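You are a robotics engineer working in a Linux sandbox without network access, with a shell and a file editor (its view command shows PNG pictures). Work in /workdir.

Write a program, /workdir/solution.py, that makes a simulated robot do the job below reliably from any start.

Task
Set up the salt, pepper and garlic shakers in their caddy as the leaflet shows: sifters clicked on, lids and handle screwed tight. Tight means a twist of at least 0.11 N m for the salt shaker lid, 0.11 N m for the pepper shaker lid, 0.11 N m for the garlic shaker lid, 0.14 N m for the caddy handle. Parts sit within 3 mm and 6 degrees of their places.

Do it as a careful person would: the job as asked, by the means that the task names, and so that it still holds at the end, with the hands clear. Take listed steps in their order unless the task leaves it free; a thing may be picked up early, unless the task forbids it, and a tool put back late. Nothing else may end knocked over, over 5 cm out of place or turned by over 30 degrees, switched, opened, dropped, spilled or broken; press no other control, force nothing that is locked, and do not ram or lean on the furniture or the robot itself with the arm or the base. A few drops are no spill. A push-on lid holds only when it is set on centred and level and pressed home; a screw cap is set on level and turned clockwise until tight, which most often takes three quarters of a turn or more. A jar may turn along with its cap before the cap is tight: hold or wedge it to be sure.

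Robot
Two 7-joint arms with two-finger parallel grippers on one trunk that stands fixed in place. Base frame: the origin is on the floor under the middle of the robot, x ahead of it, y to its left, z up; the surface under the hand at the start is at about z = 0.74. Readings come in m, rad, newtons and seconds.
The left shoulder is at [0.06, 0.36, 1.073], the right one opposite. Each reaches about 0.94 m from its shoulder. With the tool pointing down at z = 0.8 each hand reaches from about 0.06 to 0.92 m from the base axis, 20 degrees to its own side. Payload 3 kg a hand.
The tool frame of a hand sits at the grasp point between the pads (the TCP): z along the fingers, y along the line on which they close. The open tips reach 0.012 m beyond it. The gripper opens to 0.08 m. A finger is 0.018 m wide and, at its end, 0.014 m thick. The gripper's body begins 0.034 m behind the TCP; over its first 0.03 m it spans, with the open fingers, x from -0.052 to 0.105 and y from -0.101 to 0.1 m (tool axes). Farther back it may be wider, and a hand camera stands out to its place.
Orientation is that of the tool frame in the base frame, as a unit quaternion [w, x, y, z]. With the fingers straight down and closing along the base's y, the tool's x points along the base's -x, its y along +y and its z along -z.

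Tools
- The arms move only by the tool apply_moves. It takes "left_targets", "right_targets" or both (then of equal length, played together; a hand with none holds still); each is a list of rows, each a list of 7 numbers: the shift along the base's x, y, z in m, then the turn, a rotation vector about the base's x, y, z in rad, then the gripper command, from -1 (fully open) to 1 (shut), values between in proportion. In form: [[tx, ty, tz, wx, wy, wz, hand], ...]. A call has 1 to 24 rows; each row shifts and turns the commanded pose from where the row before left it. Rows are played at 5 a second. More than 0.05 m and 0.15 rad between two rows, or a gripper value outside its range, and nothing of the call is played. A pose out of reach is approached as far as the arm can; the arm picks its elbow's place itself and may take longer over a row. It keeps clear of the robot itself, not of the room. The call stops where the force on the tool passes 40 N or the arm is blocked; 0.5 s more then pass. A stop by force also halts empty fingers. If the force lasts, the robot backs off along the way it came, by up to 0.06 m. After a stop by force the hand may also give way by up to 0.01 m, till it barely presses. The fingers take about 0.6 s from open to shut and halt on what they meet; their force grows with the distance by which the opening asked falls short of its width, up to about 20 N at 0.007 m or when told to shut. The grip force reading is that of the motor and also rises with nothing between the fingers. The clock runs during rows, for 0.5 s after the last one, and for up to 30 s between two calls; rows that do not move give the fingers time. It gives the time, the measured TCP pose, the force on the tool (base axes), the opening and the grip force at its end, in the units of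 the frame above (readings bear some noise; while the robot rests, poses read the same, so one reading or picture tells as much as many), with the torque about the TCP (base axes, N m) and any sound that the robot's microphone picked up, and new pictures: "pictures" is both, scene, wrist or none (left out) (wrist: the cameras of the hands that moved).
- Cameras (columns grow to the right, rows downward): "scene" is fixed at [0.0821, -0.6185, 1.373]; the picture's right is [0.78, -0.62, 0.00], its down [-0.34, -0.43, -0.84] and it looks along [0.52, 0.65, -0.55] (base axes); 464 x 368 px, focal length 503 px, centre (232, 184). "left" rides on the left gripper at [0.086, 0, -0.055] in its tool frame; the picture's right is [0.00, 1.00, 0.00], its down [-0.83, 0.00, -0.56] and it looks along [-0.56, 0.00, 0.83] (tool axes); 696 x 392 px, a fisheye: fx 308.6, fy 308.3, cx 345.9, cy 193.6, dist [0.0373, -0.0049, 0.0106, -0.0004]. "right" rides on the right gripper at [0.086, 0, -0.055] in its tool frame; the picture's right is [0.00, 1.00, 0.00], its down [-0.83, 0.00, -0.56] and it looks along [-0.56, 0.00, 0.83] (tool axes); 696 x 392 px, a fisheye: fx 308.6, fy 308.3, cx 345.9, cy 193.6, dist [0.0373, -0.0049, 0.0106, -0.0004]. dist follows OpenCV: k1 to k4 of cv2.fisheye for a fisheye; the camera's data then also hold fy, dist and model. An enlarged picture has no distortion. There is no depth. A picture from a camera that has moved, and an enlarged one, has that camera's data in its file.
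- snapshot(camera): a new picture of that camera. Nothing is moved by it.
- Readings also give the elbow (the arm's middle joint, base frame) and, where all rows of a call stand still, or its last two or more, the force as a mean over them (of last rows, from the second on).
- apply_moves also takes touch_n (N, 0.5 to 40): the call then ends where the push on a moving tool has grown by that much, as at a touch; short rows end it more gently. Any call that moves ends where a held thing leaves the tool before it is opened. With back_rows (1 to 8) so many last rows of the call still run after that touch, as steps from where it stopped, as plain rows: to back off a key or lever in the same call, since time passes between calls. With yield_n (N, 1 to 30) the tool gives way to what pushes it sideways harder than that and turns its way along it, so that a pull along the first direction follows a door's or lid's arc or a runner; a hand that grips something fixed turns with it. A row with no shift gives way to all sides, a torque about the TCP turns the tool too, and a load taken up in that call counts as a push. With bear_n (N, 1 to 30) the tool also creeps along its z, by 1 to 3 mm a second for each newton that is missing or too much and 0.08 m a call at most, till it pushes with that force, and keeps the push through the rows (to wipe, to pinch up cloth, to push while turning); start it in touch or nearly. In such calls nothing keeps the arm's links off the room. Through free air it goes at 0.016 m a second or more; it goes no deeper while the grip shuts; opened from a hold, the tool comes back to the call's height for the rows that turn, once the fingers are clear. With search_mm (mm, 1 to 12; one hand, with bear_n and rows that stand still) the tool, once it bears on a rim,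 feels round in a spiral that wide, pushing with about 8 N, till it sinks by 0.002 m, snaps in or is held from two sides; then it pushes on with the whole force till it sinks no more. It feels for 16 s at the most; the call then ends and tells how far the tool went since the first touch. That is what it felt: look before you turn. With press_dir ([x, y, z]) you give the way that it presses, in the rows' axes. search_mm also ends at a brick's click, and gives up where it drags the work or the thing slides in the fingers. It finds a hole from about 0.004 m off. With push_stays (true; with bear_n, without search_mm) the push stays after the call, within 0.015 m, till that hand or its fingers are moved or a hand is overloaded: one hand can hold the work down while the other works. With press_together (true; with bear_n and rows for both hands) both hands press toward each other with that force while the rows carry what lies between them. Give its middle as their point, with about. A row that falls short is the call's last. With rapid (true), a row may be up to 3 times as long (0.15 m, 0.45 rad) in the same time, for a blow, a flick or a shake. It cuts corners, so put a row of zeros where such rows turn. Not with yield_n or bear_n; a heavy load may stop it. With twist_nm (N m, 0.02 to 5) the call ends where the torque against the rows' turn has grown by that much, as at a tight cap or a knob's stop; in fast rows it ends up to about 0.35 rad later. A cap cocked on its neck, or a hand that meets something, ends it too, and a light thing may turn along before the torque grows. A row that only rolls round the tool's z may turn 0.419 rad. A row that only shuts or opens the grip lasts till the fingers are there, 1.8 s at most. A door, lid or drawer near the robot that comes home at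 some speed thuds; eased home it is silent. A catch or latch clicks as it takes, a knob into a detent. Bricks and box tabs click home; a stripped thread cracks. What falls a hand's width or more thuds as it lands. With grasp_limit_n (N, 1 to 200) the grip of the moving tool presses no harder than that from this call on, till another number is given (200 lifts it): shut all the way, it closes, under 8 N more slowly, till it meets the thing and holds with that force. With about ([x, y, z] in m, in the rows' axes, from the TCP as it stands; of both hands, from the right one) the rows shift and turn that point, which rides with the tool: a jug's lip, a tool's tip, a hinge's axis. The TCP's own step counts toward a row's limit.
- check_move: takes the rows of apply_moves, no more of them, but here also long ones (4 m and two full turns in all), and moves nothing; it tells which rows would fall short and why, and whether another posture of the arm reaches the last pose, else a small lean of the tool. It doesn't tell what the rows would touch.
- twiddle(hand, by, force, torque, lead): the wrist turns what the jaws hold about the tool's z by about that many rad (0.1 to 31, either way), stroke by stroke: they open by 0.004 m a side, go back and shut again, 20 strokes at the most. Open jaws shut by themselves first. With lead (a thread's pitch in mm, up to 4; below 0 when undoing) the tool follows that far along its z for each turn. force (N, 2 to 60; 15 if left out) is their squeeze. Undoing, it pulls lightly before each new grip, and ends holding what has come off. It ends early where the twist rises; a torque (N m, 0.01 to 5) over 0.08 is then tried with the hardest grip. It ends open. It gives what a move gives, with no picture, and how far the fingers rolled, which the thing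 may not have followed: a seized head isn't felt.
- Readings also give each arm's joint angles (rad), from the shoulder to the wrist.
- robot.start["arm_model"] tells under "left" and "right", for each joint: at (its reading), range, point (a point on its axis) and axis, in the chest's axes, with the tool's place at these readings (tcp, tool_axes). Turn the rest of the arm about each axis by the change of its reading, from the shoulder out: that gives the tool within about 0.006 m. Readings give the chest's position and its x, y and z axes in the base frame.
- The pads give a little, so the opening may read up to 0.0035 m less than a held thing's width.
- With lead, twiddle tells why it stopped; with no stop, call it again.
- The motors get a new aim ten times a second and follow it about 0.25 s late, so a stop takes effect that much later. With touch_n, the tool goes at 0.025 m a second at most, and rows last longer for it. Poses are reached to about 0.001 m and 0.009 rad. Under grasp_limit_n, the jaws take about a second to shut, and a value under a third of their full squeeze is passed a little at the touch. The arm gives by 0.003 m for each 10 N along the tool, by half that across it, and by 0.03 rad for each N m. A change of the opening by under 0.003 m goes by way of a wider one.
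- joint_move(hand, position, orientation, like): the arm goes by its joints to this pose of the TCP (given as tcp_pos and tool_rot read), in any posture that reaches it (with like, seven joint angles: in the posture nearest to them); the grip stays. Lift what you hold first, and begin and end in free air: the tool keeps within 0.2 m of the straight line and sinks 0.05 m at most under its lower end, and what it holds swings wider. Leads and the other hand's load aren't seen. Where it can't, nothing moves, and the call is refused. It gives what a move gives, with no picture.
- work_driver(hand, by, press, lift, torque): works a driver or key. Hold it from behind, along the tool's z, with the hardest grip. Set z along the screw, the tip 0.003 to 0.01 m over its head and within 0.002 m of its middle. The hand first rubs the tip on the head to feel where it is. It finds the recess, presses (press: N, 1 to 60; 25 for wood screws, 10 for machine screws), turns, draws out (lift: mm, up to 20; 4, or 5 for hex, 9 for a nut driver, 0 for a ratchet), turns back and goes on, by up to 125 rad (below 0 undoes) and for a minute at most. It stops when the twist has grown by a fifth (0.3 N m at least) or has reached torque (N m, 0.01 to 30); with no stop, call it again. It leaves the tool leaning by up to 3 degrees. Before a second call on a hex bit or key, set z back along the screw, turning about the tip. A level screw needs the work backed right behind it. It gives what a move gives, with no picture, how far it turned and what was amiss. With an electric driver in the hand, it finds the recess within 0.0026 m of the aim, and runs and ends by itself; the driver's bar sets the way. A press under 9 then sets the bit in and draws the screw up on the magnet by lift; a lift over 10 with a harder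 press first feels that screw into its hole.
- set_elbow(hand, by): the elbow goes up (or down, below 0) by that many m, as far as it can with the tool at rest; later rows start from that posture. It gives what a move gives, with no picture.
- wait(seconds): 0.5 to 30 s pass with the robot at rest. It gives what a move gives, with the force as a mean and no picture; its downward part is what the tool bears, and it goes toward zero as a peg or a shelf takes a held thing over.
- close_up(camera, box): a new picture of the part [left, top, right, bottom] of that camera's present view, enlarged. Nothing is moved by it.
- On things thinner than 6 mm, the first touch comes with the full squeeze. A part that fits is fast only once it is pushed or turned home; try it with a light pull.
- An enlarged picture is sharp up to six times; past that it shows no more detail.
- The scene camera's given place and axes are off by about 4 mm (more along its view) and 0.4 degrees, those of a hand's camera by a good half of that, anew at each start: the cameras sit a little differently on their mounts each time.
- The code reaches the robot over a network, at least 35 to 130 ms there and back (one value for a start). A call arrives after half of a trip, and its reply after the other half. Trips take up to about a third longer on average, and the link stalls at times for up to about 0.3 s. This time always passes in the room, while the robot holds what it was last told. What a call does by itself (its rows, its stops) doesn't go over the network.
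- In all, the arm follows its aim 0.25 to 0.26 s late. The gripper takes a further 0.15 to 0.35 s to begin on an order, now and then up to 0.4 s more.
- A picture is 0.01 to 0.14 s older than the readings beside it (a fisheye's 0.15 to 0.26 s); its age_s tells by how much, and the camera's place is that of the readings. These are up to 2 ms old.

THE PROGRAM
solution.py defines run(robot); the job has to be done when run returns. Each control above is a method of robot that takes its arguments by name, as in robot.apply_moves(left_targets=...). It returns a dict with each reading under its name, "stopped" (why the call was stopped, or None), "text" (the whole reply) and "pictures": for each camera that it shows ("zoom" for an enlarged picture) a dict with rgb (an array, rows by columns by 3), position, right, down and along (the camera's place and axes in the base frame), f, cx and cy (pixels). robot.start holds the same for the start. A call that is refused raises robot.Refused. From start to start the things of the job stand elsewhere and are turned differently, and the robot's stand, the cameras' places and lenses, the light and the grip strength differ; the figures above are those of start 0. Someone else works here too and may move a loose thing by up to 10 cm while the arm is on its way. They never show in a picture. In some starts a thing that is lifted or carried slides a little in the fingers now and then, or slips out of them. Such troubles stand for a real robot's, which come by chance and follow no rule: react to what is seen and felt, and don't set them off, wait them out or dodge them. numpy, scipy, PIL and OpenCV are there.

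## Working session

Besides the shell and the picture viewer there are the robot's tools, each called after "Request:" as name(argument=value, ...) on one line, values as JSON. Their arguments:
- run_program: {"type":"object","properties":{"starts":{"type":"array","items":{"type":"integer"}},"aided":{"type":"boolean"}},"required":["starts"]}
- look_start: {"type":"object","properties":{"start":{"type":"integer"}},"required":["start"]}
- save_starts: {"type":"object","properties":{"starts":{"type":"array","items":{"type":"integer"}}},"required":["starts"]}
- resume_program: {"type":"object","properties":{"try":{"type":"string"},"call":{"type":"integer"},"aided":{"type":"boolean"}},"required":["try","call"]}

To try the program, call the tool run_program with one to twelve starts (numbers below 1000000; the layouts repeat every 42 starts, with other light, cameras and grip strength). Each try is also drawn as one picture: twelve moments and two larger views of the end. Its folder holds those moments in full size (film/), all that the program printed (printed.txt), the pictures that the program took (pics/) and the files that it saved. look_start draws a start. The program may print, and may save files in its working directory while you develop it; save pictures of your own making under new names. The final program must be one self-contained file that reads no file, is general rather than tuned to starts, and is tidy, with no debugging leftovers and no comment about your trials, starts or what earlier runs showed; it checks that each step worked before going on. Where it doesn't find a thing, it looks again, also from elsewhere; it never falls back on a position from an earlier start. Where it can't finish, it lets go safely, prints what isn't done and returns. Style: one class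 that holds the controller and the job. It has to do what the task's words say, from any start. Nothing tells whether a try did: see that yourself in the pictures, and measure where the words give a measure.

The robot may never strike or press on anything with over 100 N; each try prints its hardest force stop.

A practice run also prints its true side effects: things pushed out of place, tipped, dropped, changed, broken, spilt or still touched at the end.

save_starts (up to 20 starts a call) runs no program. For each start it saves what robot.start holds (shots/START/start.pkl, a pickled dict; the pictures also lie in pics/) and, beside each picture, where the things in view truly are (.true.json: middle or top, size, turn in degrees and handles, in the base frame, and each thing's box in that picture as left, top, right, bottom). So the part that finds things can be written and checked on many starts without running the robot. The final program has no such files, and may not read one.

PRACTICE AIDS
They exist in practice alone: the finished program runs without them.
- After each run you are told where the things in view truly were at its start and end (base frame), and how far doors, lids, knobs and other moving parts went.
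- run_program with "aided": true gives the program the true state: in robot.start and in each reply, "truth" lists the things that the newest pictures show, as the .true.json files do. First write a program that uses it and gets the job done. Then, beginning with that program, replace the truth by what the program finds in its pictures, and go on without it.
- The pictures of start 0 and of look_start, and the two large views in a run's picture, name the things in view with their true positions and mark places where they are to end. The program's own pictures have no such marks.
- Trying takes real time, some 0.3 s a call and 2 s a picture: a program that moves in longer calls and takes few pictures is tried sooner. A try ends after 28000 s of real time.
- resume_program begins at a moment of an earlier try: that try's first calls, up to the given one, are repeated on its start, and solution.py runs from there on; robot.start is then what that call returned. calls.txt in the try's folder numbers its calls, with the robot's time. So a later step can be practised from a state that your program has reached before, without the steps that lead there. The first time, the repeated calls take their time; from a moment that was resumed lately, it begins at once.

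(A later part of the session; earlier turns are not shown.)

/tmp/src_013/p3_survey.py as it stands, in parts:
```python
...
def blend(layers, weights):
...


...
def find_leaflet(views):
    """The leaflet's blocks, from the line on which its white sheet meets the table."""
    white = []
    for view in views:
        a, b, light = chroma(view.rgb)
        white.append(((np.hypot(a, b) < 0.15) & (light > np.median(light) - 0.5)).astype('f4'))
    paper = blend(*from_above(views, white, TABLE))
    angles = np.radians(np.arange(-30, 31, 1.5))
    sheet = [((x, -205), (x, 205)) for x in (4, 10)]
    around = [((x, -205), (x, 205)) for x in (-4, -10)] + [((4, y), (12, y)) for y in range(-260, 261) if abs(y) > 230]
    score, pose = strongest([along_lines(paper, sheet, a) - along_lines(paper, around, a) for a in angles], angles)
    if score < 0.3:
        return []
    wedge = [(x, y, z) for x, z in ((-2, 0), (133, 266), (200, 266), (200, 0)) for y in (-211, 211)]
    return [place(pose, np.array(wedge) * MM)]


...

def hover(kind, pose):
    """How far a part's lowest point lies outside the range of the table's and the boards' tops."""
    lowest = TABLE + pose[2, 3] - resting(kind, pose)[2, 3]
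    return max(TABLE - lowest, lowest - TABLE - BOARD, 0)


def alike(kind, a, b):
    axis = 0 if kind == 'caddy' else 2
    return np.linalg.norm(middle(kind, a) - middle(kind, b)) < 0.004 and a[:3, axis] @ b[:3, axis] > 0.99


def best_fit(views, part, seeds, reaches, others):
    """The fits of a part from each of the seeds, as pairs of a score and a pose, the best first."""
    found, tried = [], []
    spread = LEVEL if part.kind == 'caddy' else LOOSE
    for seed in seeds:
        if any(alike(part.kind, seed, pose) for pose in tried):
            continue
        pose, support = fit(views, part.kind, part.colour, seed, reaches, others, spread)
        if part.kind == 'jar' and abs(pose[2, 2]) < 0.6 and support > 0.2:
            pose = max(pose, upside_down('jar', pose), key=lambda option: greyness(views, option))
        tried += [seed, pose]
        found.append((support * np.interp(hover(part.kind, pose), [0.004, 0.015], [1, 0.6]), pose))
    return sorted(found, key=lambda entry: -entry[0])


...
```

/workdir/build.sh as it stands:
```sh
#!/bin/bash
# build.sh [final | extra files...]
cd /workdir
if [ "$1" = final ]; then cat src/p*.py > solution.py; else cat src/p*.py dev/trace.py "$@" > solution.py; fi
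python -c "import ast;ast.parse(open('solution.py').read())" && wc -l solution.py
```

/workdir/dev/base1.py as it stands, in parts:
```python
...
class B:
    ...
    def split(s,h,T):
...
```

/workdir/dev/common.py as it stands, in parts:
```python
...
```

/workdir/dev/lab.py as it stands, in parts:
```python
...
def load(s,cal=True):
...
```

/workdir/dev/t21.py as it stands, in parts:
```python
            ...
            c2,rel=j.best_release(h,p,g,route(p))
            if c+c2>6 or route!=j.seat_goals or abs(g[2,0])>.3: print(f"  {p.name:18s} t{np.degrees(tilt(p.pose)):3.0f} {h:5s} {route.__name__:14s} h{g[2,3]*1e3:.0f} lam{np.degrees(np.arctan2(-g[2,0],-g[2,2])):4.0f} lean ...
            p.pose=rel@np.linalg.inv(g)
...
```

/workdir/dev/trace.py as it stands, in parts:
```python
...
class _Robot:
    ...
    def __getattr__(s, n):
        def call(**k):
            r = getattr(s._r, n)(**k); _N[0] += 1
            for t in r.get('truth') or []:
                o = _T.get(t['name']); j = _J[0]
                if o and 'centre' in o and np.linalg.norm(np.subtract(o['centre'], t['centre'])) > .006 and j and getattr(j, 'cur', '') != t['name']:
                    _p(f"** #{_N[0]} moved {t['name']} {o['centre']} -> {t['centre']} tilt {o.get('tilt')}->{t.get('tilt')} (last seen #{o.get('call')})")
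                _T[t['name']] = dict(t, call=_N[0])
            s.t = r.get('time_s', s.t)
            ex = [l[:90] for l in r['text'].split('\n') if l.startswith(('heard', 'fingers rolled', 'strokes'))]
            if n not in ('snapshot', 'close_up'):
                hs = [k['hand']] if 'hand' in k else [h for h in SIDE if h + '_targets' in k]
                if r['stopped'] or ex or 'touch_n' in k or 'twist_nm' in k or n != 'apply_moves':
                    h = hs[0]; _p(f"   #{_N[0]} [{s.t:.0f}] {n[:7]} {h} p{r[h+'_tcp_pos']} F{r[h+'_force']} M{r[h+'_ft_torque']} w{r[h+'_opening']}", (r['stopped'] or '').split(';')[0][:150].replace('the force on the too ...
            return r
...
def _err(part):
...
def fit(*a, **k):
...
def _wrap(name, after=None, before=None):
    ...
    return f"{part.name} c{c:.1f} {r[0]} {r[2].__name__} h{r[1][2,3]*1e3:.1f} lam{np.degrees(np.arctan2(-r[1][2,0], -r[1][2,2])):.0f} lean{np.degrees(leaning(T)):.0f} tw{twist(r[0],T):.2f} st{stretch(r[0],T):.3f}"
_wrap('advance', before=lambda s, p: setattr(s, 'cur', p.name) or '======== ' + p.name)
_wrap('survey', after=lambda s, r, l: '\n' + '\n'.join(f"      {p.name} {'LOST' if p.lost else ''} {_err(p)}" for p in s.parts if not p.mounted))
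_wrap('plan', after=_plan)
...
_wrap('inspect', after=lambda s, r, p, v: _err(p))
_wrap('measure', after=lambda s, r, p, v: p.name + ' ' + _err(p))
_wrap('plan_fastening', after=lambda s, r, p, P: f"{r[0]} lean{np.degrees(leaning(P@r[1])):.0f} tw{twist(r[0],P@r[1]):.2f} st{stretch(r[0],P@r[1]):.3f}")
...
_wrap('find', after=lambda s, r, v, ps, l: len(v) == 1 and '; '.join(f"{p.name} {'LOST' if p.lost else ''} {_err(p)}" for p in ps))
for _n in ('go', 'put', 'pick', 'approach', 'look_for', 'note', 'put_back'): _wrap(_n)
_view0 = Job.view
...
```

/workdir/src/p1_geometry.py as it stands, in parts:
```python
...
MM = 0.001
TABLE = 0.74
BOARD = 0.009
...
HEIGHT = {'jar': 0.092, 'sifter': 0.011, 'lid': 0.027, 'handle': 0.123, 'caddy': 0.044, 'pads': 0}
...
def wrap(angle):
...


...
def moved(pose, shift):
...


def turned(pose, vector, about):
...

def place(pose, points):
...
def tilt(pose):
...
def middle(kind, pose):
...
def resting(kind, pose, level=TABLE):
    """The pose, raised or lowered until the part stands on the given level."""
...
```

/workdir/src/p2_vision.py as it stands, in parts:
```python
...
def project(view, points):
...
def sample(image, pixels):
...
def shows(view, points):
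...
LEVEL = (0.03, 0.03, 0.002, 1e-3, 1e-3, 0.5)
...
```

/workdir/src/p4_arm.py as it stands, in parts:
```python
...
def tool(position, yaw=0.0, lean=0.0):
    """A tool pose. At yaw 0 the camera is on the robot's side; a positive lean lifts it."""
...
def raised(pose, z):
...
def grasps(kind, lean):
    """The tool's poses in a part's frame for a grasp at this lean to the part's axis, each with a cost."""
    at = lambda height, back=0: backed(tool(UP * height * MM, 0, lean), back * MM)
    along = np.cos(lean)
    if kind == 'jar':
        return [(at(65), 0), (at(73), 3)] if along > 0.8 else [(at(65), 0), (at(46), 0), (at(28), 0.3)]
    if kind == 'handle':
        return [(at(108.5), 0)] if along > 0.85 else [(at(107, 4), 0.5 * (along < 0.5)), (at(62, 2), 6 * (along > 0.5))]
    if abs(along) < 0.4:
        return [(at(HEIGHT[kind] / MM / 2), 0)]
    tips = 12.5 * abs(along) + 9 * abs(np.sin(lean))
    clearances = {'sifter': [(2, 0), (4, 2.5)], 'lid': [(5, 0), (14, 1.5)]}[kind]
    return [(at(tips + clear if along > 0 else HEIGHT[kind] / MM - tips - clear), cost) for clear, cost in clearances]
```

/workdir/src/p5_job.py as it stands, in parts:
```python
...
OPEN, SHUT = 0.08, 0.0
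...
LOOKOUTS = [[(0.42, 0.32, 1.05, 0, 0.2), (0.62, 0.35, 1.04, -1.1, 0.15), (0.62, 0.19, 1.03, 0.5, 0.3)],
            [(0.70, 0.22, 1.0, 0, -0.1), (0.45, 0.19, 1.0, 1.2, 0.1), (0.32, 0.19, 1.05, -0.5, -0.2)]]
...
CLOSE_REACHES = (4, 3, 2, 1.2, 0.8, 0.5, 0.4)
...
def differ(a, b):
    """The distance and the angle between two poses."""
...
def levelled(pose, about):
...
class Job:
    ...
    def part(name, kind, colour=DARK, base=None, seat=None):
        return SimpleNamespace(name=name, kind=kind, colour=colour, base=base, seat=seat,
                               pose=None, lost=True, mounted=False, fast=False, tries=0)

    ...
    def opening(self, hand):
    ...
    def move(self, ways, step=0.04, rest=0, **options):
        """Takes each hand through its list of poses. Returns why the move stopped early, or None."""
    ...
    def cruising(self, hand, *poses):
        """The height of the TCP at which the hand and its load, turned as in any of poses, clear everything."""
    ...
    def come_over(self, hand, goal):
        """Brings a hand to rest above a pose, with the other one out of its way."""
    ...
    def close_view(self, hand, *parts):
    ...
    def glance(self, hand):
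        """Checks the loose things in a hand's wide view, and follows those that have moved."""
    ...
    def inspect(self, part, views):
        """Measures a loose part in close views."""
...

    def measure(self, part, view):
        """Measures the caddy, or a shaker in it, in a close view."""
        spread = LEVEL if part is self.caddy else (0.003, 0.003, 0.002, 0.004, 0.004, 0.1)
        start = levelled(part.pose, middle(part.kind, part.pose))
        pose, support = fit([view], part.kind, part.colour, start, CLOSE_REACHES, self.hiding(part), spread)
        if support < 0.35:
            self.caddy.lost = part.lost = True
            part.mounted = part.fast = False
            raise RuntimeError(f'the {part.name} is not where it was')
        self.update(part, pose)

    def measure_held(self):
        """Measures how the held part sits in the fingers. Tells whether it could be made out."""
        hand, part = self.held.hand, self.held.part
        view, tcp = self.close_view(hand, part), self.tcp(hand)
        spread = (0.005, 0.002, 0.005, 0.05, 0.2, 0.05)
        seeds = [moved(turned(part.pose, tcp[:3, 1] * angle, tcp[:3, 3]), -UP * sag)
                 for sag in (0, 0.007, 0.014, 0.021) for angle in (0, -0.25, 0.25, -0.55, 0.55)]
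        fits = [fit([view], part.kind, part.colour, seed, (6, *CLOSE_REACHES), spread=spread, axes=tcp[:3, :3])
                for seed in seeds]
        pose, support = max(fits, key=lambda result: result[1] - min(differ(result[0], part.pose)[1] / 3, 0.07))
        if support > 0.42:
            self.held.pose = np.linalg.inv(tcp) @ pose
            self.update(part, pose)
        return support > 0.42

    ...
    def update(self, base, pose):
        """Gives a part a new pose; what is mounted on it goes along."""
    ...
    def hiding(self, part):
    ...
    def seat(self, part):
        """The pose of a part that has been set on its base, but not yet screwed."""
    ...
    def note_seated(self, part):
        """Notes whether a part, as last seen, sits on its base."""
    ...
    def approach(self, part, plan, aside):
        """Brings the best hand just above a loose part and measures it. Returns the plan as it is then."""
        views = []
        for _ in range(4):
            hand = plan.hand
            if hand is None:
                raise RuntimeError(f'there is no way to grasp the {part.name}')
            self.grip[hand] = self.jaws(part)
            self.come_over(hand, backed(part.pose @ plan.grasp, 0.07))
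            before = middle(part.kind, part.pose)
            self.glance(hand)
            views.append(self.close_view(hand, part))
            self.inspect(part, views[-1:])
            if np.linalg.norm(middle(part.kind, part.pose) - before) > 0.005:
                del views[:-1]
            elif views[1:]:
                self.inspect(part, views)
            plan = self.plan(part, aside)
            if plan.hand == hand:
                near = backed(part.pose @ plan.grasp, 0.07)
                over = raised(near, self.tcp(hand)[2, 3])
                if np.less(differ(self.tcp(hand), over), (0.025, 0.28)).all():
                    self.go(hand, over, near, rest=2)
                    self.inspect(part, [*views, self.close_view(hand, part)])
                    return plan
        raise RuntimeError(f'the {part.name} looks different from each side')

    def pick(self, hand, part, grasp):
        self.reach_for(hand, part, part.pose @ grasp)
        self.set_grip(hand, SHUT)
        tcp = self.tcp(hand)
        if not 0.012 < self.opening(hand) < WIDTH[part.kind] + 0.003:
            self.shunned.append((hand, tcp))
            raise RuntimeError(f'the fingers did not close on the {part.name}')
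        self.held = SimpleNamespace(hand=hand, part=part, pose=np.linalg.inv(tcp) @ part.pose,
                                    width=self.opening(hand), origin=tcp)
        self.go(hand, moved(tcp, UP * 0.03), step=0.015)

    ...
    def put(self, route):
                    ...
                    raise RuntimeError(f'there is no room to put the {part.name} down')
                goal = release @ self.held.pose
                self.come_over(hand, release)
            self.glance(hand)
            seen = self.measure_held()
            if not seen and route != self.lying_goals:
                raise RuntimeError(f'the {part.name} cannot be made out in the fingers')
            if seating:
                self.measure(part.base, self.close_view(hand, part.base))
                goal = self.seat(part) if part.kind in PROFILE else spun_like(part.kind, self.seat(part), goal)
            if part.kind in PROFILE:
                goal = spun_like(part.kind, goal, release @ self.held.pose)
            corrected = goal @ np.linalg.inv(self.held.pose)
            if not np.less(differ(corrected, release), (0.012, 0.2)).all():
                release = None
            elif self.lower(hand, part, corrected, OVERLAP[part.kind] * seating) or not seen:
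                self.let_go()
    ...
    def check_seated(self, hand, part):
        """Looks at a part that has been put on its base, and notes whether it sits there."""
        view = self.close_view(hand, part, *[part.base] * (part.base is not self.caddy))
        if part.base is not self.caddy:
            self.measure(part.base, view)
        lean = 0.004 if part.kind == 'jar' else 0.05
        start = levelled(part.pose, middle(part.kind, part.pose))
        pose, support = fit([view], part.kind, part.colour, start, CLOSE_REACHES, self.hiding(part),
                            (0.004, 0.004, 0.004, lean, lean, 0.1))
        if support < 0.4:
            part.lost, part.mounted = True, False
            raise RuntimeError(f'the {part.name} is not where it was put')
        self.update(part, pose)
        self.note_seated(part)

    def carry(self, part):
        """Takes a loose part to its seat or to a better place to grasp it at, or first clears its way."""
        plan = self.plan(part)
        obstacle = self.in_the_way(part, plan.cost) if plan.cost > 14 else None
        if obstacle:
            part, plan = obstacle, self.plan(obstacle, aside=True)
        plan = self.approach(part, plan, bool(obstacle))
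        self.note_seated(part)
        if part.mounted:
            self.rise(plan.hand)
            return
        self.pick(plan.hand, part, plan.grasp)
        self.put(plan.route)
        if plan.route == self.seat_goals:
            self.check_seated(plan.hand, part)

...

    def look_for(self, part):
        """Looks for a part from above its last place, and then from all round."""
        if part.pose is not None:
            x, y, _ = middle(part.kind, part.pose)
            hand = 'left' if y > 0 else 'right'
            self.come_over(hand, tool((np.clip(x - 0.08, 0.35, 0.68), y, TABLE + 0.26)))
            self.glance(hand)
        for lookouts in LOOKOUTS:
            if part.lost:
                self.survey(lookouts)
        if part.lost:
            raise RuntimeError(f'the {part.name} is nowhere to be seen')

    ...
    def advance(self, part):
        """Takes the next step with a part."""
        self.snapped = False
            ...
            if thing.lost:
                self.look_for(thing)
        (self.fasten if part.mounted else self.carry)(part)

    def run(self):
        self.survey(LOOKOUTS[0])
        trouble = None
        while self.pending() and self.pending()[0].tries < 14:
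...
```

```bash
cd /workdir && python - <<'E'
f='src/p4_arm.py'; s=open(f).read()
a=s.index("    tips = 12.5 * abs(along)")
s=s[:a]+'''    tips = 12.5 * abs(along) + 9 * abs(np.sin(lean))
    clearances = {'sifter': [(2, 0), (4, 2.5)], 'lid': [(5, 0), (14, 1.5)]}[kind]
    centred = [(at(tips + clear if along > 0 else HEIGHT[kind] / MM - tips - clear), cost) for clear, cost in clearances]
    short = [(moved(pose, [np.sign(lean) * 5 * MM, 0, 0]), cost + 2) for pose, cost in centred if along < 0.96]
    return centred + short
'''
open(f,'w').write(s)
E
cd dev; OMP_NUM_THREADS=1 python t37.py
```

```text
[[ 0.893 -0.141  0.74 ]
 [ 0.893  0.281  0.74 ]] [(array([ 0.842, -0.247,  0.74 ]), array([ 0.856, -0.047,  0.779])), (array([ 0.791, -0.223,  0.74 ]), array([ 0.799, -0.215,  0.759])), (array([0.833, 0.218, 0.74 ]), array([0.854, 0.349, 0.779]))]
pepper shaker lid
0.0006 40 0.029 220 0.715 -3.11 6 [-0.054 -0.01  -0.059] -0.014
0.0005 40 0.029 210 0.714 2.92 4 [ 0.009 -0.041  0.013] -0.014
-0.0002 42 0.029 220 0.717 -3.07 6 [-0.023 -0.071 -0.034] -0.014
-0.0002 38 0.029 210 0.717 2.89 4 [ 0.11  -0.015 -0.044] -0.014
-0.0002 35 0.029 200 0.717 2.59 6 [-0.054 -0.01  -0.045] -0.014
-0.0004 38 0.029 200 0.714 2.61 6 [-0.054 -0.01  -0.045] -0.014
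-0.0005 40 0.029 200 0.712 2.62 6 [-0.054 -0.01  -0.045] -0.014
-0.0007 32 0.029 180 0.716 2.05 6 [-0.054 -0.01  -0.045] -0.014
-0.0007 32 0.029 190 0.714 2.32 6 [-0.054 -0.01  -0.045] -0.014
-0.0007 32 0.029 200 0.715 2.58 6 [-0.054 -0.01  -0.045] -0.014
-0.001 35 0.029 210 0.715 2.86 6 [-0.054 -0.01  -0.045] -0.014
-0.0012 38 0.029 210 0.712 2.89 6 [-0.054 -0.01  -0.045] -0.014
-0.0012 40 0.029 210 0.71 2.92 6 [-0.054 -0.01  -0.045] -0.014
-0.0017 35 0.029 190 0.716 2.31 6 [-0.054 -0.01  -0.045] -0.014
11 [0.0015 0.0015 0.0015 0.0015 0.005  0.005  0.005  0.005  0.005  0.005  0.005 ]
26.783712486633387 right (np.float64(37.50000000000001), np.float64(0.029395769614718927), np.float64(0.7141071627791672), np.float64(2.6076716174119277))
```

```bash
cd /workdir && sed -i "s/'lid': \[(5, 0), (14, 1.5)\]/'lid': [(5, 0), (14, 1.5), (17.5, 4)]/" src/p4_arm.py && cd dev && OMP_NUM_THREADS=1 python t37.py | tail -16 | sed -n '2,7p;$p'; sed -i 's/h{g\[2,3\]\*1e3:.0f}/h{g[2,3]*1e3:.0f} r{np.hypot(*g[:2,3])*1e3:.0f}/' t21.py;  (OMP_NUM_THREADS=1 python t21.py 11 16 19 > /tmp/a.txt 2>&1 & OMP_NUM_THREADS=1 python t21.py 35 41 > /tmp/b.txt 2>&1; wait; cat /tmp/a.txt /tmp/b.txt | cut -c1-170 | grep -v "t 9[0-9]")
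```

```text
0.0032 38 0.033 220 0.717 3.13 4 [ 0.11  -0.015 -0.044] -0.018
0.0018 32 0.033 200 0.714 2.58 4 [ 0.009 -0.04   0.013] -0.017
0.0017 42 0.033 220 0.716 -3.08 6 [-0.054 -0.01  -0.059] -0.018
0.0015 45 0.033 220 0.714 -3.03 6 [-0.023 -0.071 -0.034] -0.017
0.0008 32 0.033 190 0.714 2.32 4 [ 0.011 -0.043 -0.009] -0.017
0.0006 40 0.029 220 0.715 -3.11 6 [-0.054 -0.01  -0.059] -0.014
26.783712486633387 right (np.float64(37.50000000000001), np.float64(0.029395769614718927), np.float64(0.7141071627791672), np.float64(2.6076716174119277))
start 11
  salt shaker lid    t  0 right seat_goals     h28 r0 lam  -7 lean  8 st0.716 pick 3.6 put 2.5 lean  7 at[0.6433 0.1286] 8.1s
  pepper shaker lid  t  0 right standing_goals h29 r5 lam -30 lean 30 st0.717 pick 12.1 put 1.1 lean 30 at[ 0.4817 -0.0953] 1.9s
start 16
  pepper sifter      t  0 left  seat_goals     h17 r0 lam -30 lean 30 st0.712 pick 9.1 put 2.7 lean 30 at[0.6476 0.0373] 5.4s
  salt shaker lid    t  0 right standing_goals h29 r0 lam -38 lean 38 st0.716 pick 3.7 put 1.2 lean 38 at[0.4  0.04] 2.3s
start 19
  salt sifter        t  0 left  seat_goals     h14 r0 lam  -0 lean  0 st0.682 pick 7.0 put 1.9 lean  0 at[0.7127 0.1363] 2.3s
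  garlic sifter      t  0 right seat_goals     h16 r0 lam   7 lean  7 st0.712 pick 8.3 put 2.1 lean  8 at[0.5688 0.1391] 5.8s
start 35
   aside caddy handle for garlic shaker 37.5
  caddy handle       t  0 right standing_goals h108 r0 lam   7 lean  7 st0.684 pick 1.2 put 0.6 lean  8 at[ 0.52 -0.14] 6.8s
  garlic shaker      t  0 left  seat_goals     h65 r0 lam  23 lean 22 st0.522 pick 1.2 put 2.4 lean 22 at[ 0.8327 -0.0197] 0.2s
   fasten garlic sifter right 12.0 2.28 0.716
  pepper sifter      t  0 right seat_goals     h16 r0 lam   7 lean  8 st0.713 pick 11.8 put 2.3 lean  8 at[ 0.7607 -0.0194] 11.1s
   fasten garlic shaker lid right 17.0 2.08 0.703
start 41
  pepper sifter      t  0 left  seat_goals     h17 r0 lam -23 lean 22 st0.714 pick 5.9 put 2.8 lean 22 at[ 0.7163 -0.0159] 1.8s
```

```bash
cd /workdir/dev && cat lab.py | head -40; cat > t39.py <<'E'
from lab import *
import json
for s in S:
    log,T,M=load(s)
    V=[l['view'] for l in log if l['tag']=='survey']
    leaf=find_leaflet(V)[0]; t=T.get('seasoning leaflet')
    print(s,(leaf[:2].mean(0)[:2]).round(3),np.degrees(np.arctan2(*(leaf[1]-leaf[0])[:2])).round(1),t and (t['centre'],t['yaw']))
E
OMP_NUM_THREADS=1 python t39.py
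```

```text
from common import *
import time
np.set_printoptions(precision=4,suppress=True,linewidth=200)
for f in sorted(glob.glob('/workdir/src/p[123]*.py')): exec(compile(open(f).read(),f,'exec'))
S=[0,2,10,11,16,19,23,25,30,34,35,41]
def key(n):
    if n=='iron caddy': return ('caddy',None)
    if n=='caddy handle': return ('handle',None)
    w=n.split()
    if w[0] in SPICES: return ({'shaker':'jar'}.get(w[-1],w[-1]),w[0])
def col(k): return COLOUR.get(k[1],DARK)
def caddy_truth(T): t=T['iron caddy']; return frame(turn(UP*np.radians(t['yaw'])),[*t['centre'][:2],TABLE])
def load(s,cal=True):
    log,err,T=pickle.load(open(f'/workdir/runs/008_start{s}/log.pkl','rb'))
    M={}
    for h in SIDE:
        P=[l['pic'] for l in log if l['hand']==h and l['tag']=='survey']; g=white_balance(P)
        V=[make_view(p,g,MOUNT) for p in P]
        X,q=fit(V,'pads',None,np.eye(4),(5,4,3,2,1,.7,.5,.5),spread=[.002]*3+[.002]*3)
        M[h]=(np.linalg.inv(X)@MOUNT,q,X)
        for l in log:
            if l['hand']==h: l['view']=make_view(l['pic'],g,l['tool']@M[h][0],[place(l['tool'],b) for b in gripper_blocks(l['opening'])[:5]])
    return log,T,M
def overlay(view,kind,colour,pose,im=None,c=(255,255,0),k=1):
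    im=np.clip(view.rgb,0,255).astype('u1') if im is None else im
    if im.shape[0]!=view.rgb.shape[0]*k: im=cv2.resize(im,None,fx=k,fy=k,interpolation=cv2.INTER_CUBIC)
    e=outline(kind,colour,view,pose)
    for u in project(view,place(pose,e[:,:3])): cv2.circle(im,tuple(int(x) for x in np.round(((u+.5)*k-.5)*16)),16,c,-1,cv2.LINE_AA,4)
    return im
def show_fit(view,kind,colour,P,reach=1.5e-3,size=450,pad=1.25,others=NOTHING):
    im=np.clip(255*(np.clip(view.rgb,0,255)/255)**.8,0,255).astype('u1')
    u=project(view,place(P,np.vstack(blocks(kind)))); c=(u.min(0)+u.max(0))/2; r=(u.max(0)-u.min(0)).max()/2*pad; k=size/2/r
    im=cv2.warpAffine(im,np.float32([[k,0,size/2-k*c[0]],[0,k,size/2-k*c[1]]]),(size,size),flags=cv2.INTER_CUBIC)
    pts,N,o,cl,px,ins=find_edges(view,others,P,outline(kind,colour,view,P),reach)
    pt=lambda X: tuple(int(x) for x in np.round(((project(view,X)-c)*k+size/2)*16))
    for p,n,d,w in zip(pts,N,o,cl):
        cv2.circle(im,pt(p),20,(255,255,0) if w>.5 else (255,0,255),-1,cv2.LINE_AA,4)
        if w>.5: cv2.line(im,pt(p),pt(p+n*d*3),(0,0,0),1,cv2.LINE_AA,4)
    return im

0 [ 0.838 -0.06 ] 3.0 ([0.934, -0.067, 0.873], -94.0)
2 [ 0.846 -0.027] 0.0 ([0.94, -0.025, 0.873], -90.0)
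10 [0.843 0.028] 0.0 ([0.94, 0.025, 0.873], -90.0)
11 [0.891 0.072] 0.0 ([0.99, 0.075, 0.873], -90.0)
16 [0.946 0.065] 0.0 ([1.04, 0.025, 0.873], -90.0)
19 [0.846 0.085] -1.5 ([0.94, 0.087, 0.873], -89.0)
23 [0.846 0.128] 0.0 ([0.94, 0.125, 0.873], -90.0)
25 [0.848 0.04 ] 0.0 ([0.941, 0.033, 0.873], -90.0)
30 [0.846 0.13 ] 0.0 ([0.94, 0.125, 0.873], -90.0)
34 [0.896 0.078] 0.0 ([0.99, 0.04, 0.873], -90.0)
35 [0.928 0.025] 0.0 ([1.022, 0.005, 0.873], -90.0)
41 [ 0.898 -0.062] 3.0 ([0.991, -0.068, 0.873], -92.0)
```

```bash
cd /workdir && python - <<'E'
f='src/p3_survey.py'; s=open(f).read()
s=s.replace('''    wedge = [(x, y, z) for x, z in ((-2, 0), (133, 266), (200, 266), (200, 0)) for y in (-211, 211)]
''','''    face = place(pose, np.array([[(z / 2, y, z) for y in range(-280, 281)] for z in range(10, 120, 5)]) * MM)
    across = blend(np.array([sample(image, project(view, face)) for view, image in zip(views, white)]),
                   np.array([shows(view, face) for view in views])).mean(0)
    margins = np.r_[[-1] * 10, [1] * 10, [0] * 401, [1] * 10, [-1] * 10]
    pose = moved(pose, pose[:3, 1] * (np.correlate(across, margins).argmax() - 60) * MM)
    wedge = [(x, y, z) for x, z in ((-2, 0), (133, 266), (200, 266), (200, 0)) for y in (-211, 211)]
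''').replace("from the line on which its white sheet meets the table.","from the line on which its white sheet meets the table and from its sides.")
open(f,'w').write(s)
E
cd dev; OMP_NUM_THREADS=1 python t39.py
```

```text
0 [ 0.838 -0.062] 3.0 ([0.934, -0.067, 0.873], -94.0)
2 [ 0.846 -0.026] 0.0 ([0.94, -0.025, 0.873], -90.0)
10 [0.843 0.027] 0.0 ([0.94, 0.025, 0.873], -90.0)
11 [0.891 0.076] 0.0 ([0.99, 0.075, 0.873], -90.0)
16 [0.946 0.025] 0.0 ([1.04, 0.025, 0.873], -90.0)
19 [0.845 0.087] -1.5 ([0.94, 0.087, 0.873], -89.0)
23 [0.846 0.125] 0.0 ([0.94, 0.125, 0.873], -90.0)
25 [0.848 0.033] 0.0 ([0.941, 0.033, 0.873], -90.0)
30 [0.846 0.128] 0.0 ([0.94, 0.125, 0.873], -90.0)
34 [0.896 0.04 ] 0.0 ([0.99, 0.04, 0.873], -90.0)
35 [0.928 0.007] 0.0 ([1.022, 0.005, 0.873], -90.0)
41 [ 0.898 -0.064] 3.0 ([0.991, -0.068, 0.873], -92.0)
```

```bash
cd /workdir && python - <<'E'
f='src/p5_job.py'; s=open(f).read()
a=s.index("    def measure(self, part, view):"); b=s.index("    def measure_held")
s=s[:a]+'''    def refit(self, part, view):
        """Measures an upright part that should be about where it is believed to be. Tells whether it is."""
        lean = 0.004 if part.kind == 'jar' else 0.05
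        spread = LEVEL if part is self.caddy else (0.004, 0.004, 0.003, lean, lean, 0.1)
        start = levelled(part.pose, middle(part.kind, part.pose))
        pose, support = fit([view], part.kind, part.colour, start, CLOSE_REACHES, self.hiding(part), spread)
        if support > 0.38:
            self.update(part, pose)
        return support > 0.38

    def measure(self, hand, *parts):
        """Measures the caddy or parts in it, from where the hand is or else from a step aside."""
        tcp = self.tcp(hand)
        aside = moved(tcp, np.copysign(0.08, -tcp[0, 1]) * tcp[:3, 1])
        for way in ([], [raised(aside, self.cruising(hand, tcp))]):
            if way:
                self.move({hand: way}, rest=2)
            view = self.close_view(hand, *parts)
            missing = [part for part in parts if not self.refit(part, view)]
            if not missing:
                return
        for part in (self.caddy, *missing):
            part.lost, part.mounted, part.fast = True, False, False
        raise RuntimeError(f'the {missing[0].name} is not where it was')

'''+s[b:]
s=s.replace('''        view, tcp = self.close_view(hand, part), self.tcp(hand)
        spread''','''        view, tcp = self.close_view(hand, part), self.tcp(hand)
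        taken = tcp @ self.held.taken
        spread''').replace("moved(turned(part.pose, tcp[:3, 1] * angle","moved(turned(taken, tcp[:3, 1] * angle").replace("differ(result[0], part.pose)[1] / 3","differ(result[0], taken)[1] / 3")
s=s.replace('''        self.held = SimpleNamespace(hand=hand, part=part, pose=np.linalg.inv(tcp) @ part.pose,
                                    width=self.opening(hand), origin=tcp)
''','''        taken = np.linalg.inv(tcp) @ part.pose
        self.held = SimpleNamespace(hand=hand, part=part, taken=taken, pose=taken, width=self.opening(hand), origin=tcp)
''')
s=s.replace("self.measure(part.base, self.close_view(hand, part.base))","self.measure(hand, part.base)")
a=s.index("        view = self.close_view(hand, part, *[part.base]"); b=s.index("    def carry")
s=s[:a]+'''        self.measure(hand, *[part.base] * (part.base is not self.caddy), part)
        self.note_seated(part)

'''+s[b:]
s=s.replace('''            if hand is None:
                raise''','''            if hand is None:
                part.pose, part.lost = (part.pose if self.carries(part) else None), True
                raise''') if 0 else s
s=s.replace('''            if hand is None:
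                raise''','''            if hand is None:
                part.lost = True
                raise''')
s=s.replace('''        if part.pose is not None:
            x, y, _ = middle(part.kind, part.pose)
            hand = 'left' if y > 0 else 'right'
            self.come_over(hand, tool((np.clip(x - 0.08, 0.35, 0.68), y, TABLE + 0.26)))
            self.glance(hand)
        for lookouts in LOOKOUTS:
''','''        part.searches += 1
        if part.pose is not None and part.searches % 2:
            x, y, _ = middle(part.kind, part.pose)
            hand = 'left' if y > 0 else 'right'
            self.come_over(hand, tool((np.clip(x - 0.08, 0.35, 0.68), y, TABLE + 0.26)))
            self.glance(hand)
        for lookouts in LOOKOUTS[::1 if part.searches < 4 else -1]:
''').replace("fast=False, tries=0)","fast=False, tries=0, searches=0)")
s=s.replace('''                self.look_for(thing)
        (self.fasten if part.mounted else self.carry)(part)
''','''                self.look_for(thing)
        if not part.mounted:
            self.note_seated(part)
        if not part.fast:
            (self.fasten if part.mounted else self.carry)(part)
''')
open(f,'w').write(s)
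f='src/p3_survey.py'; s=open(f).read()
a=s.index("def hover("); b=s.index("def alike(")
s=s[:a]+'''def plausible(kind, pose):
    """1 if a part could rest like this on the table or on a board, and down to 0.6 if it could not."""
    lowest = TABLE + pose[2, 3] - resting(kind, pose)[2, 3]
    hover = max(TABLE - lowest, lowest - TABLE - BOARD)
    slant = abs(wrap(4 * tilt(pose))) / 4 * (kind in ('jar', 'handle'))
    return min(np.interp(hover, [0.004, 0.015], [1, 0.6]), np.interp(slant, [0.42, 0.52], [1, 0.6]))


'''+s[b:]
s=s.replace("support * np.interp(hover(part.kind, pose), [0.004, 0.015], [1, 0.6])","support * plausible(part.kind, pose)")
open(f,'w').write(s)
f='dev/trace.py'; s=open(f).read()
s=s.replace("_wrap('measure', after=lambda s, r, p, v: p.name + ' ' + _err(p))","_wrap('refit', after=lambda s, r, p, v: f'{r} {p.name} {_err(p)}')")
s=s.replace("for _n in ('go',","for _n in ('measure', 'go',")
s=s.replace("if l.startswith(('heard', 'fingers rolled', 'strokes'))]","if l.startswith(('heard', 'fingers rolled', 'strokes'))] + [l[:200] for l in r['text'].split('\\n') if 'short by' in l or 'as far as' in l]")
s=s.replace("lambda s, p: setattr(s, 'cur', p.name) or '======== ' + p.name)","lambda s, p: setattr(s, 'cur', p.name) or '======== ' + p.name)\n_wrap('approach', before=lambda s, p, *a: setattr(s, 'cur', p.name) or p.name)").replace("'pick', 'approach', ","'pick', ")
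open(f,'w').write(s)
E
sed -i 's/j.held=SimpleNamespace(hand=.left.,part=p)/j.held=SimpleNamespace(hand="left",part=p,taken=np.linalg.inv(v["tcp"])@p.pose)/' dev/t34.py; grep -n "hover" -r src dev/t18.py dev/t31.py | head; grep -n "snap\|heard" runs/013_start10/log.txt | cut -c1-220 | head -5;  grep -n -A8 "salt sifter" runs/013_start10/log.txt | grep -c fasten
```

```text
src/p3_survey.py:211:    hover = max(TABLE - lowest, lowest - TABLE - BOARD)
src/p3_survey.py:213:    return min(np.interp(hover, [0.004, 0.015], [1, 0.6]), np.interp(slant, [0.42, 0.52], [1, 0.6]))
81:   #87 [153] apply_m right p[0.6532, 0.0806, 0.8529] F[0.1, -0.3, -2.0] M[0.0, 0.03, 0.01] w0.0342 stopped in row 2 (right hand): touch heard: snap
101:   #107 [190] apply_m right p[0.5835, 0.0813, 0.8489] F[-0.4, 0.3, 0.0] M[-0.06, 0.01, 0.02] w0.0338 stopped in row 2 (right hand): touch heard: snap
120:   #126 [222] apply_m right p[0.5084, 0.0832, 0.8497] F[0.2, 0.6, 0.1] M[-0.06, 0.06, 0.02] w0.0339 stopped in row 2 (right hand): touch heard: snap
0
```

```bash
cd /workdir && python - <<'E'
f='src/p5_job.py'; s=open(f).read()
a=s.index("    def look_for(self, part):"); b=s.index("        for lookouts in LOOKOUTS[::")
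s=s[:a]+'''    def look_down_on(self, part):
        """Brings the nearer hand's camera to bear on a part's place. Returns that hand."""
        x, y, _ = middle(part.kind, part.pose)
        hand = 'left' if y > 0 else 'right'
        self.grip[hand] = OPEN
        self.come_over(hand, tool((np.clip(x - 0.04, 0.35, 0.72), y, TABLE + 0.24)))
        return hand

    def look_for(self, part):
        """Looks for a part about its last place, then on its seat, and then from all round."""
        part.searches += 1
        if part.pose is not None and part.searches % 2:
            self.glance(self.look_down_on(part))
        if part.lost and part.base:
            part.pose = self.seat(part)
            with suppress(RuntimeError):
                self.inspect(part, [self.close_view(self.look_down_on(part), part)])
'''+s[b:]
open(f,'w').write(s)
E
./build.sh && cd dev && OMP_NUM_THREADS=1 python t31.py 2>&1 | tail -5 | cut -c1-200
```

```text
1679 solution.py
```

Request:
run_program(starts=[76,77,53,58,67,83], aided=true)

```text
start 76: the program ran to its end; ended at 821 s after 368 calls; force stops 0; side effects: none; picture: runs/015_start76/film.png
truly, at the start (base frame, m): iron caddy middle [0.751, 0.025, 0.762], turned 7.0 degrees; salt shaker middle [0.793, 0.298, 0.795], turned -49.0 degrees; pepper shaker middle [0.641, 0.338, 0.79], turned -19.0 degrees; garlic shaker middle [0.612, 0.106, 0.763], turned -34.0 degrees; salt sifter middle [0.568, -0.01, 0.745], turned -42.0 degrees; salt shaker lid middle [0.543, -0.081, 0.753], turned 70.0 degrees; pepper sifter middle [0.541, 0.086, 0.745], turned 107.0 degrees; pepper shaker lid middle [0.73, -0.296, 0.762], turned -138.0 degrees; garlic sifter middle [0.819, -0.184, 0.754], turned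 47.0 degrees; garlic shaker lid middle [0.652, -0.281, 0.762], turned 43.0 degrees; caddy handle middle [0.793, -0.118, 0.81], turned 114.0 degrees; shaker jar board middle [0.722, 0.243, 0.759], turned -88.0 degrees; teal towel middle [0.785, 0.452, 0.765], its own corners [[0.908, 0.428, 0.744], [0.812, 0.462, 0.741], [0.658, 0.502, 0.741], [0.808, 0.528, 0.741]], 19% lying open; shaker lid board middle [0.734, -0.198, 0.759], turned -93.0 degrees; orange t-shirt middle [0.826, -0.433, 0.772], its own corners (two of the hem, then the upper outer ends) [[0.819, -0.354, 0.741], [0.828, -0.426, 0.741], [0.726, -0.482, 0.741], [0.901, -0.378, 0.741]], the middle of its top edge [0.801, -0.517, 0.745], 20% lying open
truly, at the end (base frame, m): iron caddy middle [0.751, 0.025, 0.762], turned 7.0 degrees; salt shaker middle [0.681, 0.006, 0.797], turned 8.0 degrees; pepper shaker middle [0.751, 0.016, 0.797], turned 7.0 degrees; garlic shaker middle [0.824, 0.024, 0.797], turned 96.0 degrees; salt shaker lid middle [0.681, 0.006, 0.836], turned -108.0 degrees; pepper shaker lid middle [0.751, 0.016, 0.836], turned 41.0 degrees; garlic shaker lid middle [0.824, 0.024, 0.836], turned -121.0 degrees; caddy handle middle [0.744, 0.075, 0.832], turned 112.0 degrees
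The shakers are in the caddy, the sifters are on, and the lids and the handle are tight.

start 77: the program ran to its end; ended at 797 s after 350 calls; force stops 0; side effects: none; picture: runs/015_start77/film.png
truly, at the start (base frame, m): iron caddy middle [0.762, -0.011, 0.762], turned 0.0 degrees; salt shaker middle [0.757, 0.343, 0.763], turned -93.0 degrees; pepper shaker middle [0.785, 0.13, 0.795], turned -177.0 degrees; garlic shaker middle [0.706, 0.174, 0.795], turned 88.0 degrees; salt sifter middle [0.754, -0.143, 0.753], turned 125.0 degrees; salt shaker lid middle [0.769, -0.286, 0.762], turned -12.0 degrees; pepper sifter middle [0.869, -0.342, 0.754], turned 127.0 degrees; pepper shaker lid middle [0.753, -0.357, 0.76], turned 1.0 degrees; garlic sifter middle [0.6, -0.05, 0.745], turned -142.0 degrees; garlic shaker lid middle [0.866, -0.259, 0.762], turned 145.0 degrees; caddy handle middle [0.82, -0.123, 0.801], turned -140.0 degrees; shaker jar board middle [0.761, 0.197, 0.759], turned -96.0 degrees; teal towel middle [0.835, 0.402, 0.765], its own corners [[0.958, 0.378, 0.744], [0.862, 0.412, 0.741], [0.708, 0.452, 0.741], [0.858, 0.478, 0.741]], 19% lying open; shaker lid board middle [0.77, -0.247, 0.759], turned -90.0 degrees
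truly, at the end (base frame, m): iron caddy middle [0.762, -0.011, 0.762], turned 0.0 degrees; salt shaker middle [0.69, -0.02, 0.797], turned 0.0 degrees; pepper shaker middle [0.762, -0.021, 0.797], turned 179.0 degrees; garlic shaker middle [0.834, -0.021, 0.797], turned 87.0 degrees; salt shaker lid middle [0.69, -0.02, 0.836], turned 148.0 degrees; pepper shaker lid middle [0.762, -0.021, 0.836], turned -101.0 degrees; garlic shaker lid middle [0.834, -0.021, 0.836], turned -29.0 degrees; caddy handle middle [0.762, 0.04, 0.832], turned -136.0 degrees
The shakers are in the caddy, the sifters are on, and the lids and the handle are tight.

start 53: the program ran to its end; ended at 778 s after 281 calls; force stops 0; side effects: none; picture: runs/015_start53/film.png
truly, at the start (base frame, m): iron caddy middle [0.582, 0.092, 0.762], turned -156.0 degrees; salt shaker middle [0.827, 0.102, 0.786], turned 141.0 degrees; pepper shaker middle [0.813, 0.242, 0.795], turned 76.0 degrees; garlic shaker middle [0.69, 0.335, 0.795], turned 42.0 degrees; salt sifter middle [0.628, -0.2, 0.754], turned -170.0 degrees; salt shaker lid middle [0.808, -0.019, 0.753], turned 115.0 degrees; pepper sifter middle [0.581, -0.089, 0.753], turned -18.0 degrees; pepper shaker lid middle [0.925, -0.184, 0.753], turned -56.0 degrees; garlic sifter middle [0.564, -0.222, 0.745], turned 17.0 degrees; garlic shaker lid middle [0.646, -0.108, 0.762], turned -92.0 degrees; caddy handle middle [0.716, -0.054, 0.81], turned -127.0 degrees; shaker jar board middle [0.716, 0.289, 0.759], turned -94.0 degrees; shaker lid board middle [0.72, -0.147, 0.759], turned -90.0 degrees
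truly, at the end (base frame, m): iron caddy middle [0.582, 0.092, 0.762], turned -156.0 degrees; salt shaker middle [0.644, 0.129, 0.797], turned 114.0 degrees; pepper shaker middle [0.578, 0.1, 0.797], turned -67.0 degrees; garlic shaker middle [0.513, 0.07, 0.797], turned 23.0 degrees; salt shaker lid middle [0.644, 0.129, 0.836], turned -70.0 degrees; pepper sifter middle [0.578, 0.1, 0.84], turned -174.0 degrees; pepper shaker lid middle [0.578, 0.1, 0.836], turned 47.0 degrees; garlic sifter middle [0.513, 0.07, 0.84], turned 19.0 degrees; garlic shaker lid middle [0.513, 0.07, 0.836], turned 77.0 degrees; caddy handle middle [0.603, 0.045, 0.832], turned -120.0 degrees
The shakers are in the caddy, the sifters are on, and the lids and the handle are tight.

start 58: the program ran to its end; ended at 842 s after 530 calls; force stops 0; side effects: none; picture: runs/015_start58/film.png
truly, at the start (base frame, m): iron caddy middle [0.639, 0.041, 0.762], turned 75.0 degrees; salt shaker middle [0.751, 0.271, 0.795], turned -143.0 degrees; pepper shaker middle [0.824, 0.288, 0.795], turned 72.0 degrees; garlic shaker middle [0.796, 0.143, 0.79], turned 119.0 degrees; salt sifter middle [0.798, 0.064, 0.745], turned 75.0 degrees; salt shaker lid middle [0.888, -0.051, 0.753], turned 23.0 degrees; pepper sifter middle [0.862, 0.032, 0.745], turned -96.0 degrees; pepper shaker lid middle [0.788, -0.037, 0.753], turned -59.0 degrees; garlic sifter middle [0.81, -0.149, 0.754], turned -94.0 degrees; garlic shaker lid middle [0.714, -0.249, 0.762], turned 158.0 degrees; caddy handle middle [0.618, -0.192, 0.801], turned 130.0 degrees; shaker lid board middle [0.785, -0.209, 0.759], turned -94.0 degrees; orange t-shirt middle [0.876, -0.433, 0.772], its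 own corners (two of the hem, then the upper outer ends) [[0.869, -0.354, 0.741], [0.878, -0.426, 0.741], [0.776, -0.482, 0.741], [0.951, -0.378, 0.741]], the middle of its top edge [0.851, -0.517, 0.745], 20% lying open
truly, at the end (base frame, m): iron caddy middle [0.639, 0.041, 0.762], turned 75.0 degrees; salt shaker middle [0.629, -0.031, 0.797], turned 75.0 degrees; pepper shaker middle [0.646, 0.037, 0.797], turned 75.0 degrees; garlic shaker middle [0.663, 0.092, 0.805], turned 76.0 degrees; salt sifter middle [0.629, -0.031, 0.84], turned 130.0 degrees; salt shaker lid middle [0.888, -0.051, 0.753], turned 23.0 degrees; pepper sifter middle [0.646, 0.037, 0.84], turned 176.0 degrees; pepper shaker lid middle [0.788, -0.037, 0.753], turned -59.0 degrees; garlic sifter middle [0.419, 0.041, 0.745], turned -30.0 degrees; garlic shaker lid middle [0.714, -0.249, 0.762], turned 158.0 degrees; caddy handle middle [0.618, -0.192, 0.801], turned 130.0 degrees
Not done: garlic shaker, garlic sifter, salt shaker lid, pepper shaker lid, garlic shaker lid, caddy handle. Last setback: the garlic shaker is not where it was.

start 67: the program ran to its end; ended at 1030 s after 514 calls; force stops 0; side effects: none; picture: runs/015_start67/film.png
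truly, at the start (base frame, m): iron caddy middle [0.63, 0.025, 0.762], turned -90.0 degrees; salt shaker middle [0.661, 0.288, 0.795], turned 10.0 degrees; pepper shaker middle [0.489, 0.09, 0.786], turned 2.0 degrees; garlic shaker middle [0.576, 0.187, 0.795], turned 160.0 degrees; salt sifter middle [0.834, -0.232, 0.745], turned -109.0 degrees; salt shaker lid middle [0.601, -0.314, 0.758], turned 165.0 degrees; pepper sifter middle [0.508, -0.111, 0.745], turned -164.0 degrees; pepper shaker lid middle [0.795, 0.016, 0.753], turned -67.0 degrees; garlic sifter middle [0.711, -0.192, 0.754], turned -49.0 degrees; garlic shaker lid middle [0.596, -0.209, 0.762], turned 149.0 degrees; caddy handle middle [0.456, -0.19, 0.754], turned -95.0 degrees; shaker lid board middle [0.67, -0.197, 0.759], turned -90.0 degrees
truly, at the end (base frame, m): iron caddy middle [0.63, 0.025, 0.762], turned -90.0 degrees; salt shaker middle [0.622, 0.097, 0.797], turned -90.0 degrees; pepper shaker middle [0.621, 0.025, 0.797], turned 0.0 degrees; garlic shaker middle [0.62, -0.047, 0.797], turned -180.0 degrees; salt shaker lid middle [0.622, 0.097, 0.836], turned -15.0 degrees; pepper shaker lid middle [0.621, 0.025, 0.836], turned 151.0 degrees; garlic shaker lid middle [0.62, -0.047, 0.836], turned -25.0 degrees; caddy handle middle [0.456, -0.19, 0.754], turned -95.0 degrees; teal towel middle [0.735, 0.452, 0.765], its own corners [[0.858, 0.428, 0.744], [0.762, 0.462, 0.741], [0.608, 0.502, 0.741], [0.758, 0.528, 0.741]], 19% lying open
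Not done: caddy handle. Last setback: the caddy handle is nowhere to be seen.

start 83: the program ran to its end; ended at 724 s after 283 calls; force stops 0; side effects: none; picture: runs/015_start83/film.png
truly, at the start (base frame, m): iron caddy middle [0.707, -0.014, 0.762], turned 83.0 degrees; salt shaker middle [0.833, -0.078, 0.786], turned -164.0 degrees; pepper shaker middle [0.604, 0.16, 0.795], turned -121.0 degrees; garlic shaker middle [0.569, 0.272, 0.79], turned -29.0 degrees; salt sifter middle [0.532, 0.051, 0.745], turned -5.0 degrees; salt shaker lid middle [0.524, -0.226, 0.753], turned -8.0 degrees; pepper sifter middle [0.847, 0.064, 0.745], turned -19.0 degrees; pepper shaker lid middle [0.574, -0.148, 0.758], turned 38.0 degrees; garlic sifter middle [0.529, -0.041, 0.745], turned -81.0 degrees; garlic shaker lid middle [0.784, -0.275, 0.762], turned -52.0 degrees; caddy handle middle [0.637, -0.415, 0.754], turned -176.0 degrees; shaker jar board middle [0.72, 0.19, 0.759], turned -90.0 degrees; shaker lid board middle [0.72, -0.247, 0.759], turned -90.0 degrees; teal towel middle [0.784, 0.403, 0.765], its own corners [[0.908, 0.378, 0.744], [0.811, 0.412, 0.741], [0.658, 0.452, 0.741], [0.808, 0.478, 0.741]], 19% lying open
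truly, at the end (base frame, m): iron caddy middle [0.707, -0.014, 0.762], turned 83.0 degrees; salt shaker middle [0.707, -0.086, 0.797], turned 172.0 degrees; pepper shaker middle [0.716, -0.015, 0.797], turned -99.0 degrees; garlic shaker middle [0.726, 0.057, 0.797], turned -97.0 degrees; salt shaker lid middle [0.707, -0.086, 0.836], turned 172.0 degrees; pepper shaker lid middle [0.716, -0.015, 0.836], turned 147.0 degrees; garlic sifter middle [0.726, 0.057, 0.84], turned -73.0 degrees; garlic shaker lid middle [0.726, 0.057, 0.836], turned -120.0 degrees; caddy handle middle [0.656, -0.007, 0.832], turned -55.0 degrees
The shakers are in the caddy, the sifters are on, and the lids and the handle are tight.
```

```bash
cd /workdir; cat > dev/sum.sh <<'E'
#!/bin/bash
# sum.sh runprefix : setbacks, moves of other parts
for d in /workdir/runs/$1_start*; do echo "== $(basename $d) $(tail -1 $d/log.txt) lowers-failed $(grep -c 'lower False' $d/log.txt) $(tail -1 $d/printed.txt | cut -c1-40)"; grep '^!!\|^\*\*\|Trace\|short by' $d/log.txt | cut -c1-${2:-170} | head -${3:-14}; done
E
chmod +x dev/sum.sh; dev/sum.sh 015
```

```text
== 015_start53 end 777.5 cpu 103 wall 1058 lowers-failed 0 The shakers are in the caddy, the sifter
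!! #15 [46] inspect: the salt shaker is not where it was best 0.43
== 015_start58 end 842.3 cpu 178 wall 1314 lowers-failed 35 Not done: garlic shaker, garlic sifter, 
!! #148 [226] measure: the garlic shaker is not where it was best 0.27
!! #224 [309] put: the garlic shaker does not go into its place best 0.82
!! #271 [362] put: the garlic shaker does not go into its place best 0.80
!! #343 [442] put: the garlic shaker does not go into its place best 0.82
!! #393 [498] put: the garlic shaker does not go into its place best 0.80
!! #399 [510] inspect: the garlic shaker is not where it was best 0.05
!! #408 [522] approach: there is no way to grasp the garlic shaker best 0.00
!! #415 [547] inspect: the garlic shaker is not where it was best 0.06
!! #419 [558] inspect: the garlic shaker is not where it was best 0.09
!! #437 [593] approach: there is no way to grasp the garlic shaker best 0.00
!! #444 [619] inspect: the garlic shaker is not where it was best 0.05
!! #448 [630] inspect: the garlic shaker is not where it was best 0.10
!! #466 [666] approach: there is no way to grasp the garlic shaker best 0.00
!! #469 [684] approach: there is no way to grasp the garlic shaker best 0.00
== 015_start67 end 1030.4 cpu 171 wall 1477 lowers-failed 0 Not done: caddy handle. Last setback: th
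!! #210 [507] inspect: the caddy handle is not where it was best 0.00
!! #228 [535] look_for: the caddy handle is nowhere to be seen best 0.61
!! #231 [545] inspect: the caddy handle is not where it was best 0.00
!! #249 [572] look_for: the caddy handle is nowhere to be seen best 0.57
!! #254 [584] inspect: the caddy handle is not where it was best 0.00
!! #272 [611] look_for: the caddy handle is nowhere to be seen best 0.56
!! #275 [620] inspect: the caddy handle is not where it was best 0.00
!! #293 [647] look_for: the caddy handle is nowhere to be seen best 0.62
!! #298 [659] inspect: the caddy handle is not where it was best 0.00
!! #316 [687] look_for: the caddy handle is nowhere to be seen best 0.57
!! #319 [696] inspect: the caddy handle is not where it was best 0.00
!! #337 [723] look_for: the caddy handle is nowhere to be seen best 0.59
!! #342 [735] inspect: the caddy handle is not where it was best 0.00
!! #360 [762] look_for: the caddy handle is nowhere to be seen best 0.58
== 015_start76 end 820.5 cpu 110 wall 1187 lowers-failed 2 The shakers are in the caddy, the sifter
!! #129 [241] put: there is no room to put the garlic sifter down best 0.00
== 015_start77 end 796.5 cpu 96 wall 1096 lowers-failed 0 The shakers are in the caddy, the sifter
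!! #89 [158] inspect: the salt shaker is not where it was best 0.45
== 015_start83 end 724.2 cpu 110 wall 1030 lowers-failed 0 The shakers are in the caddy, the sifter
```

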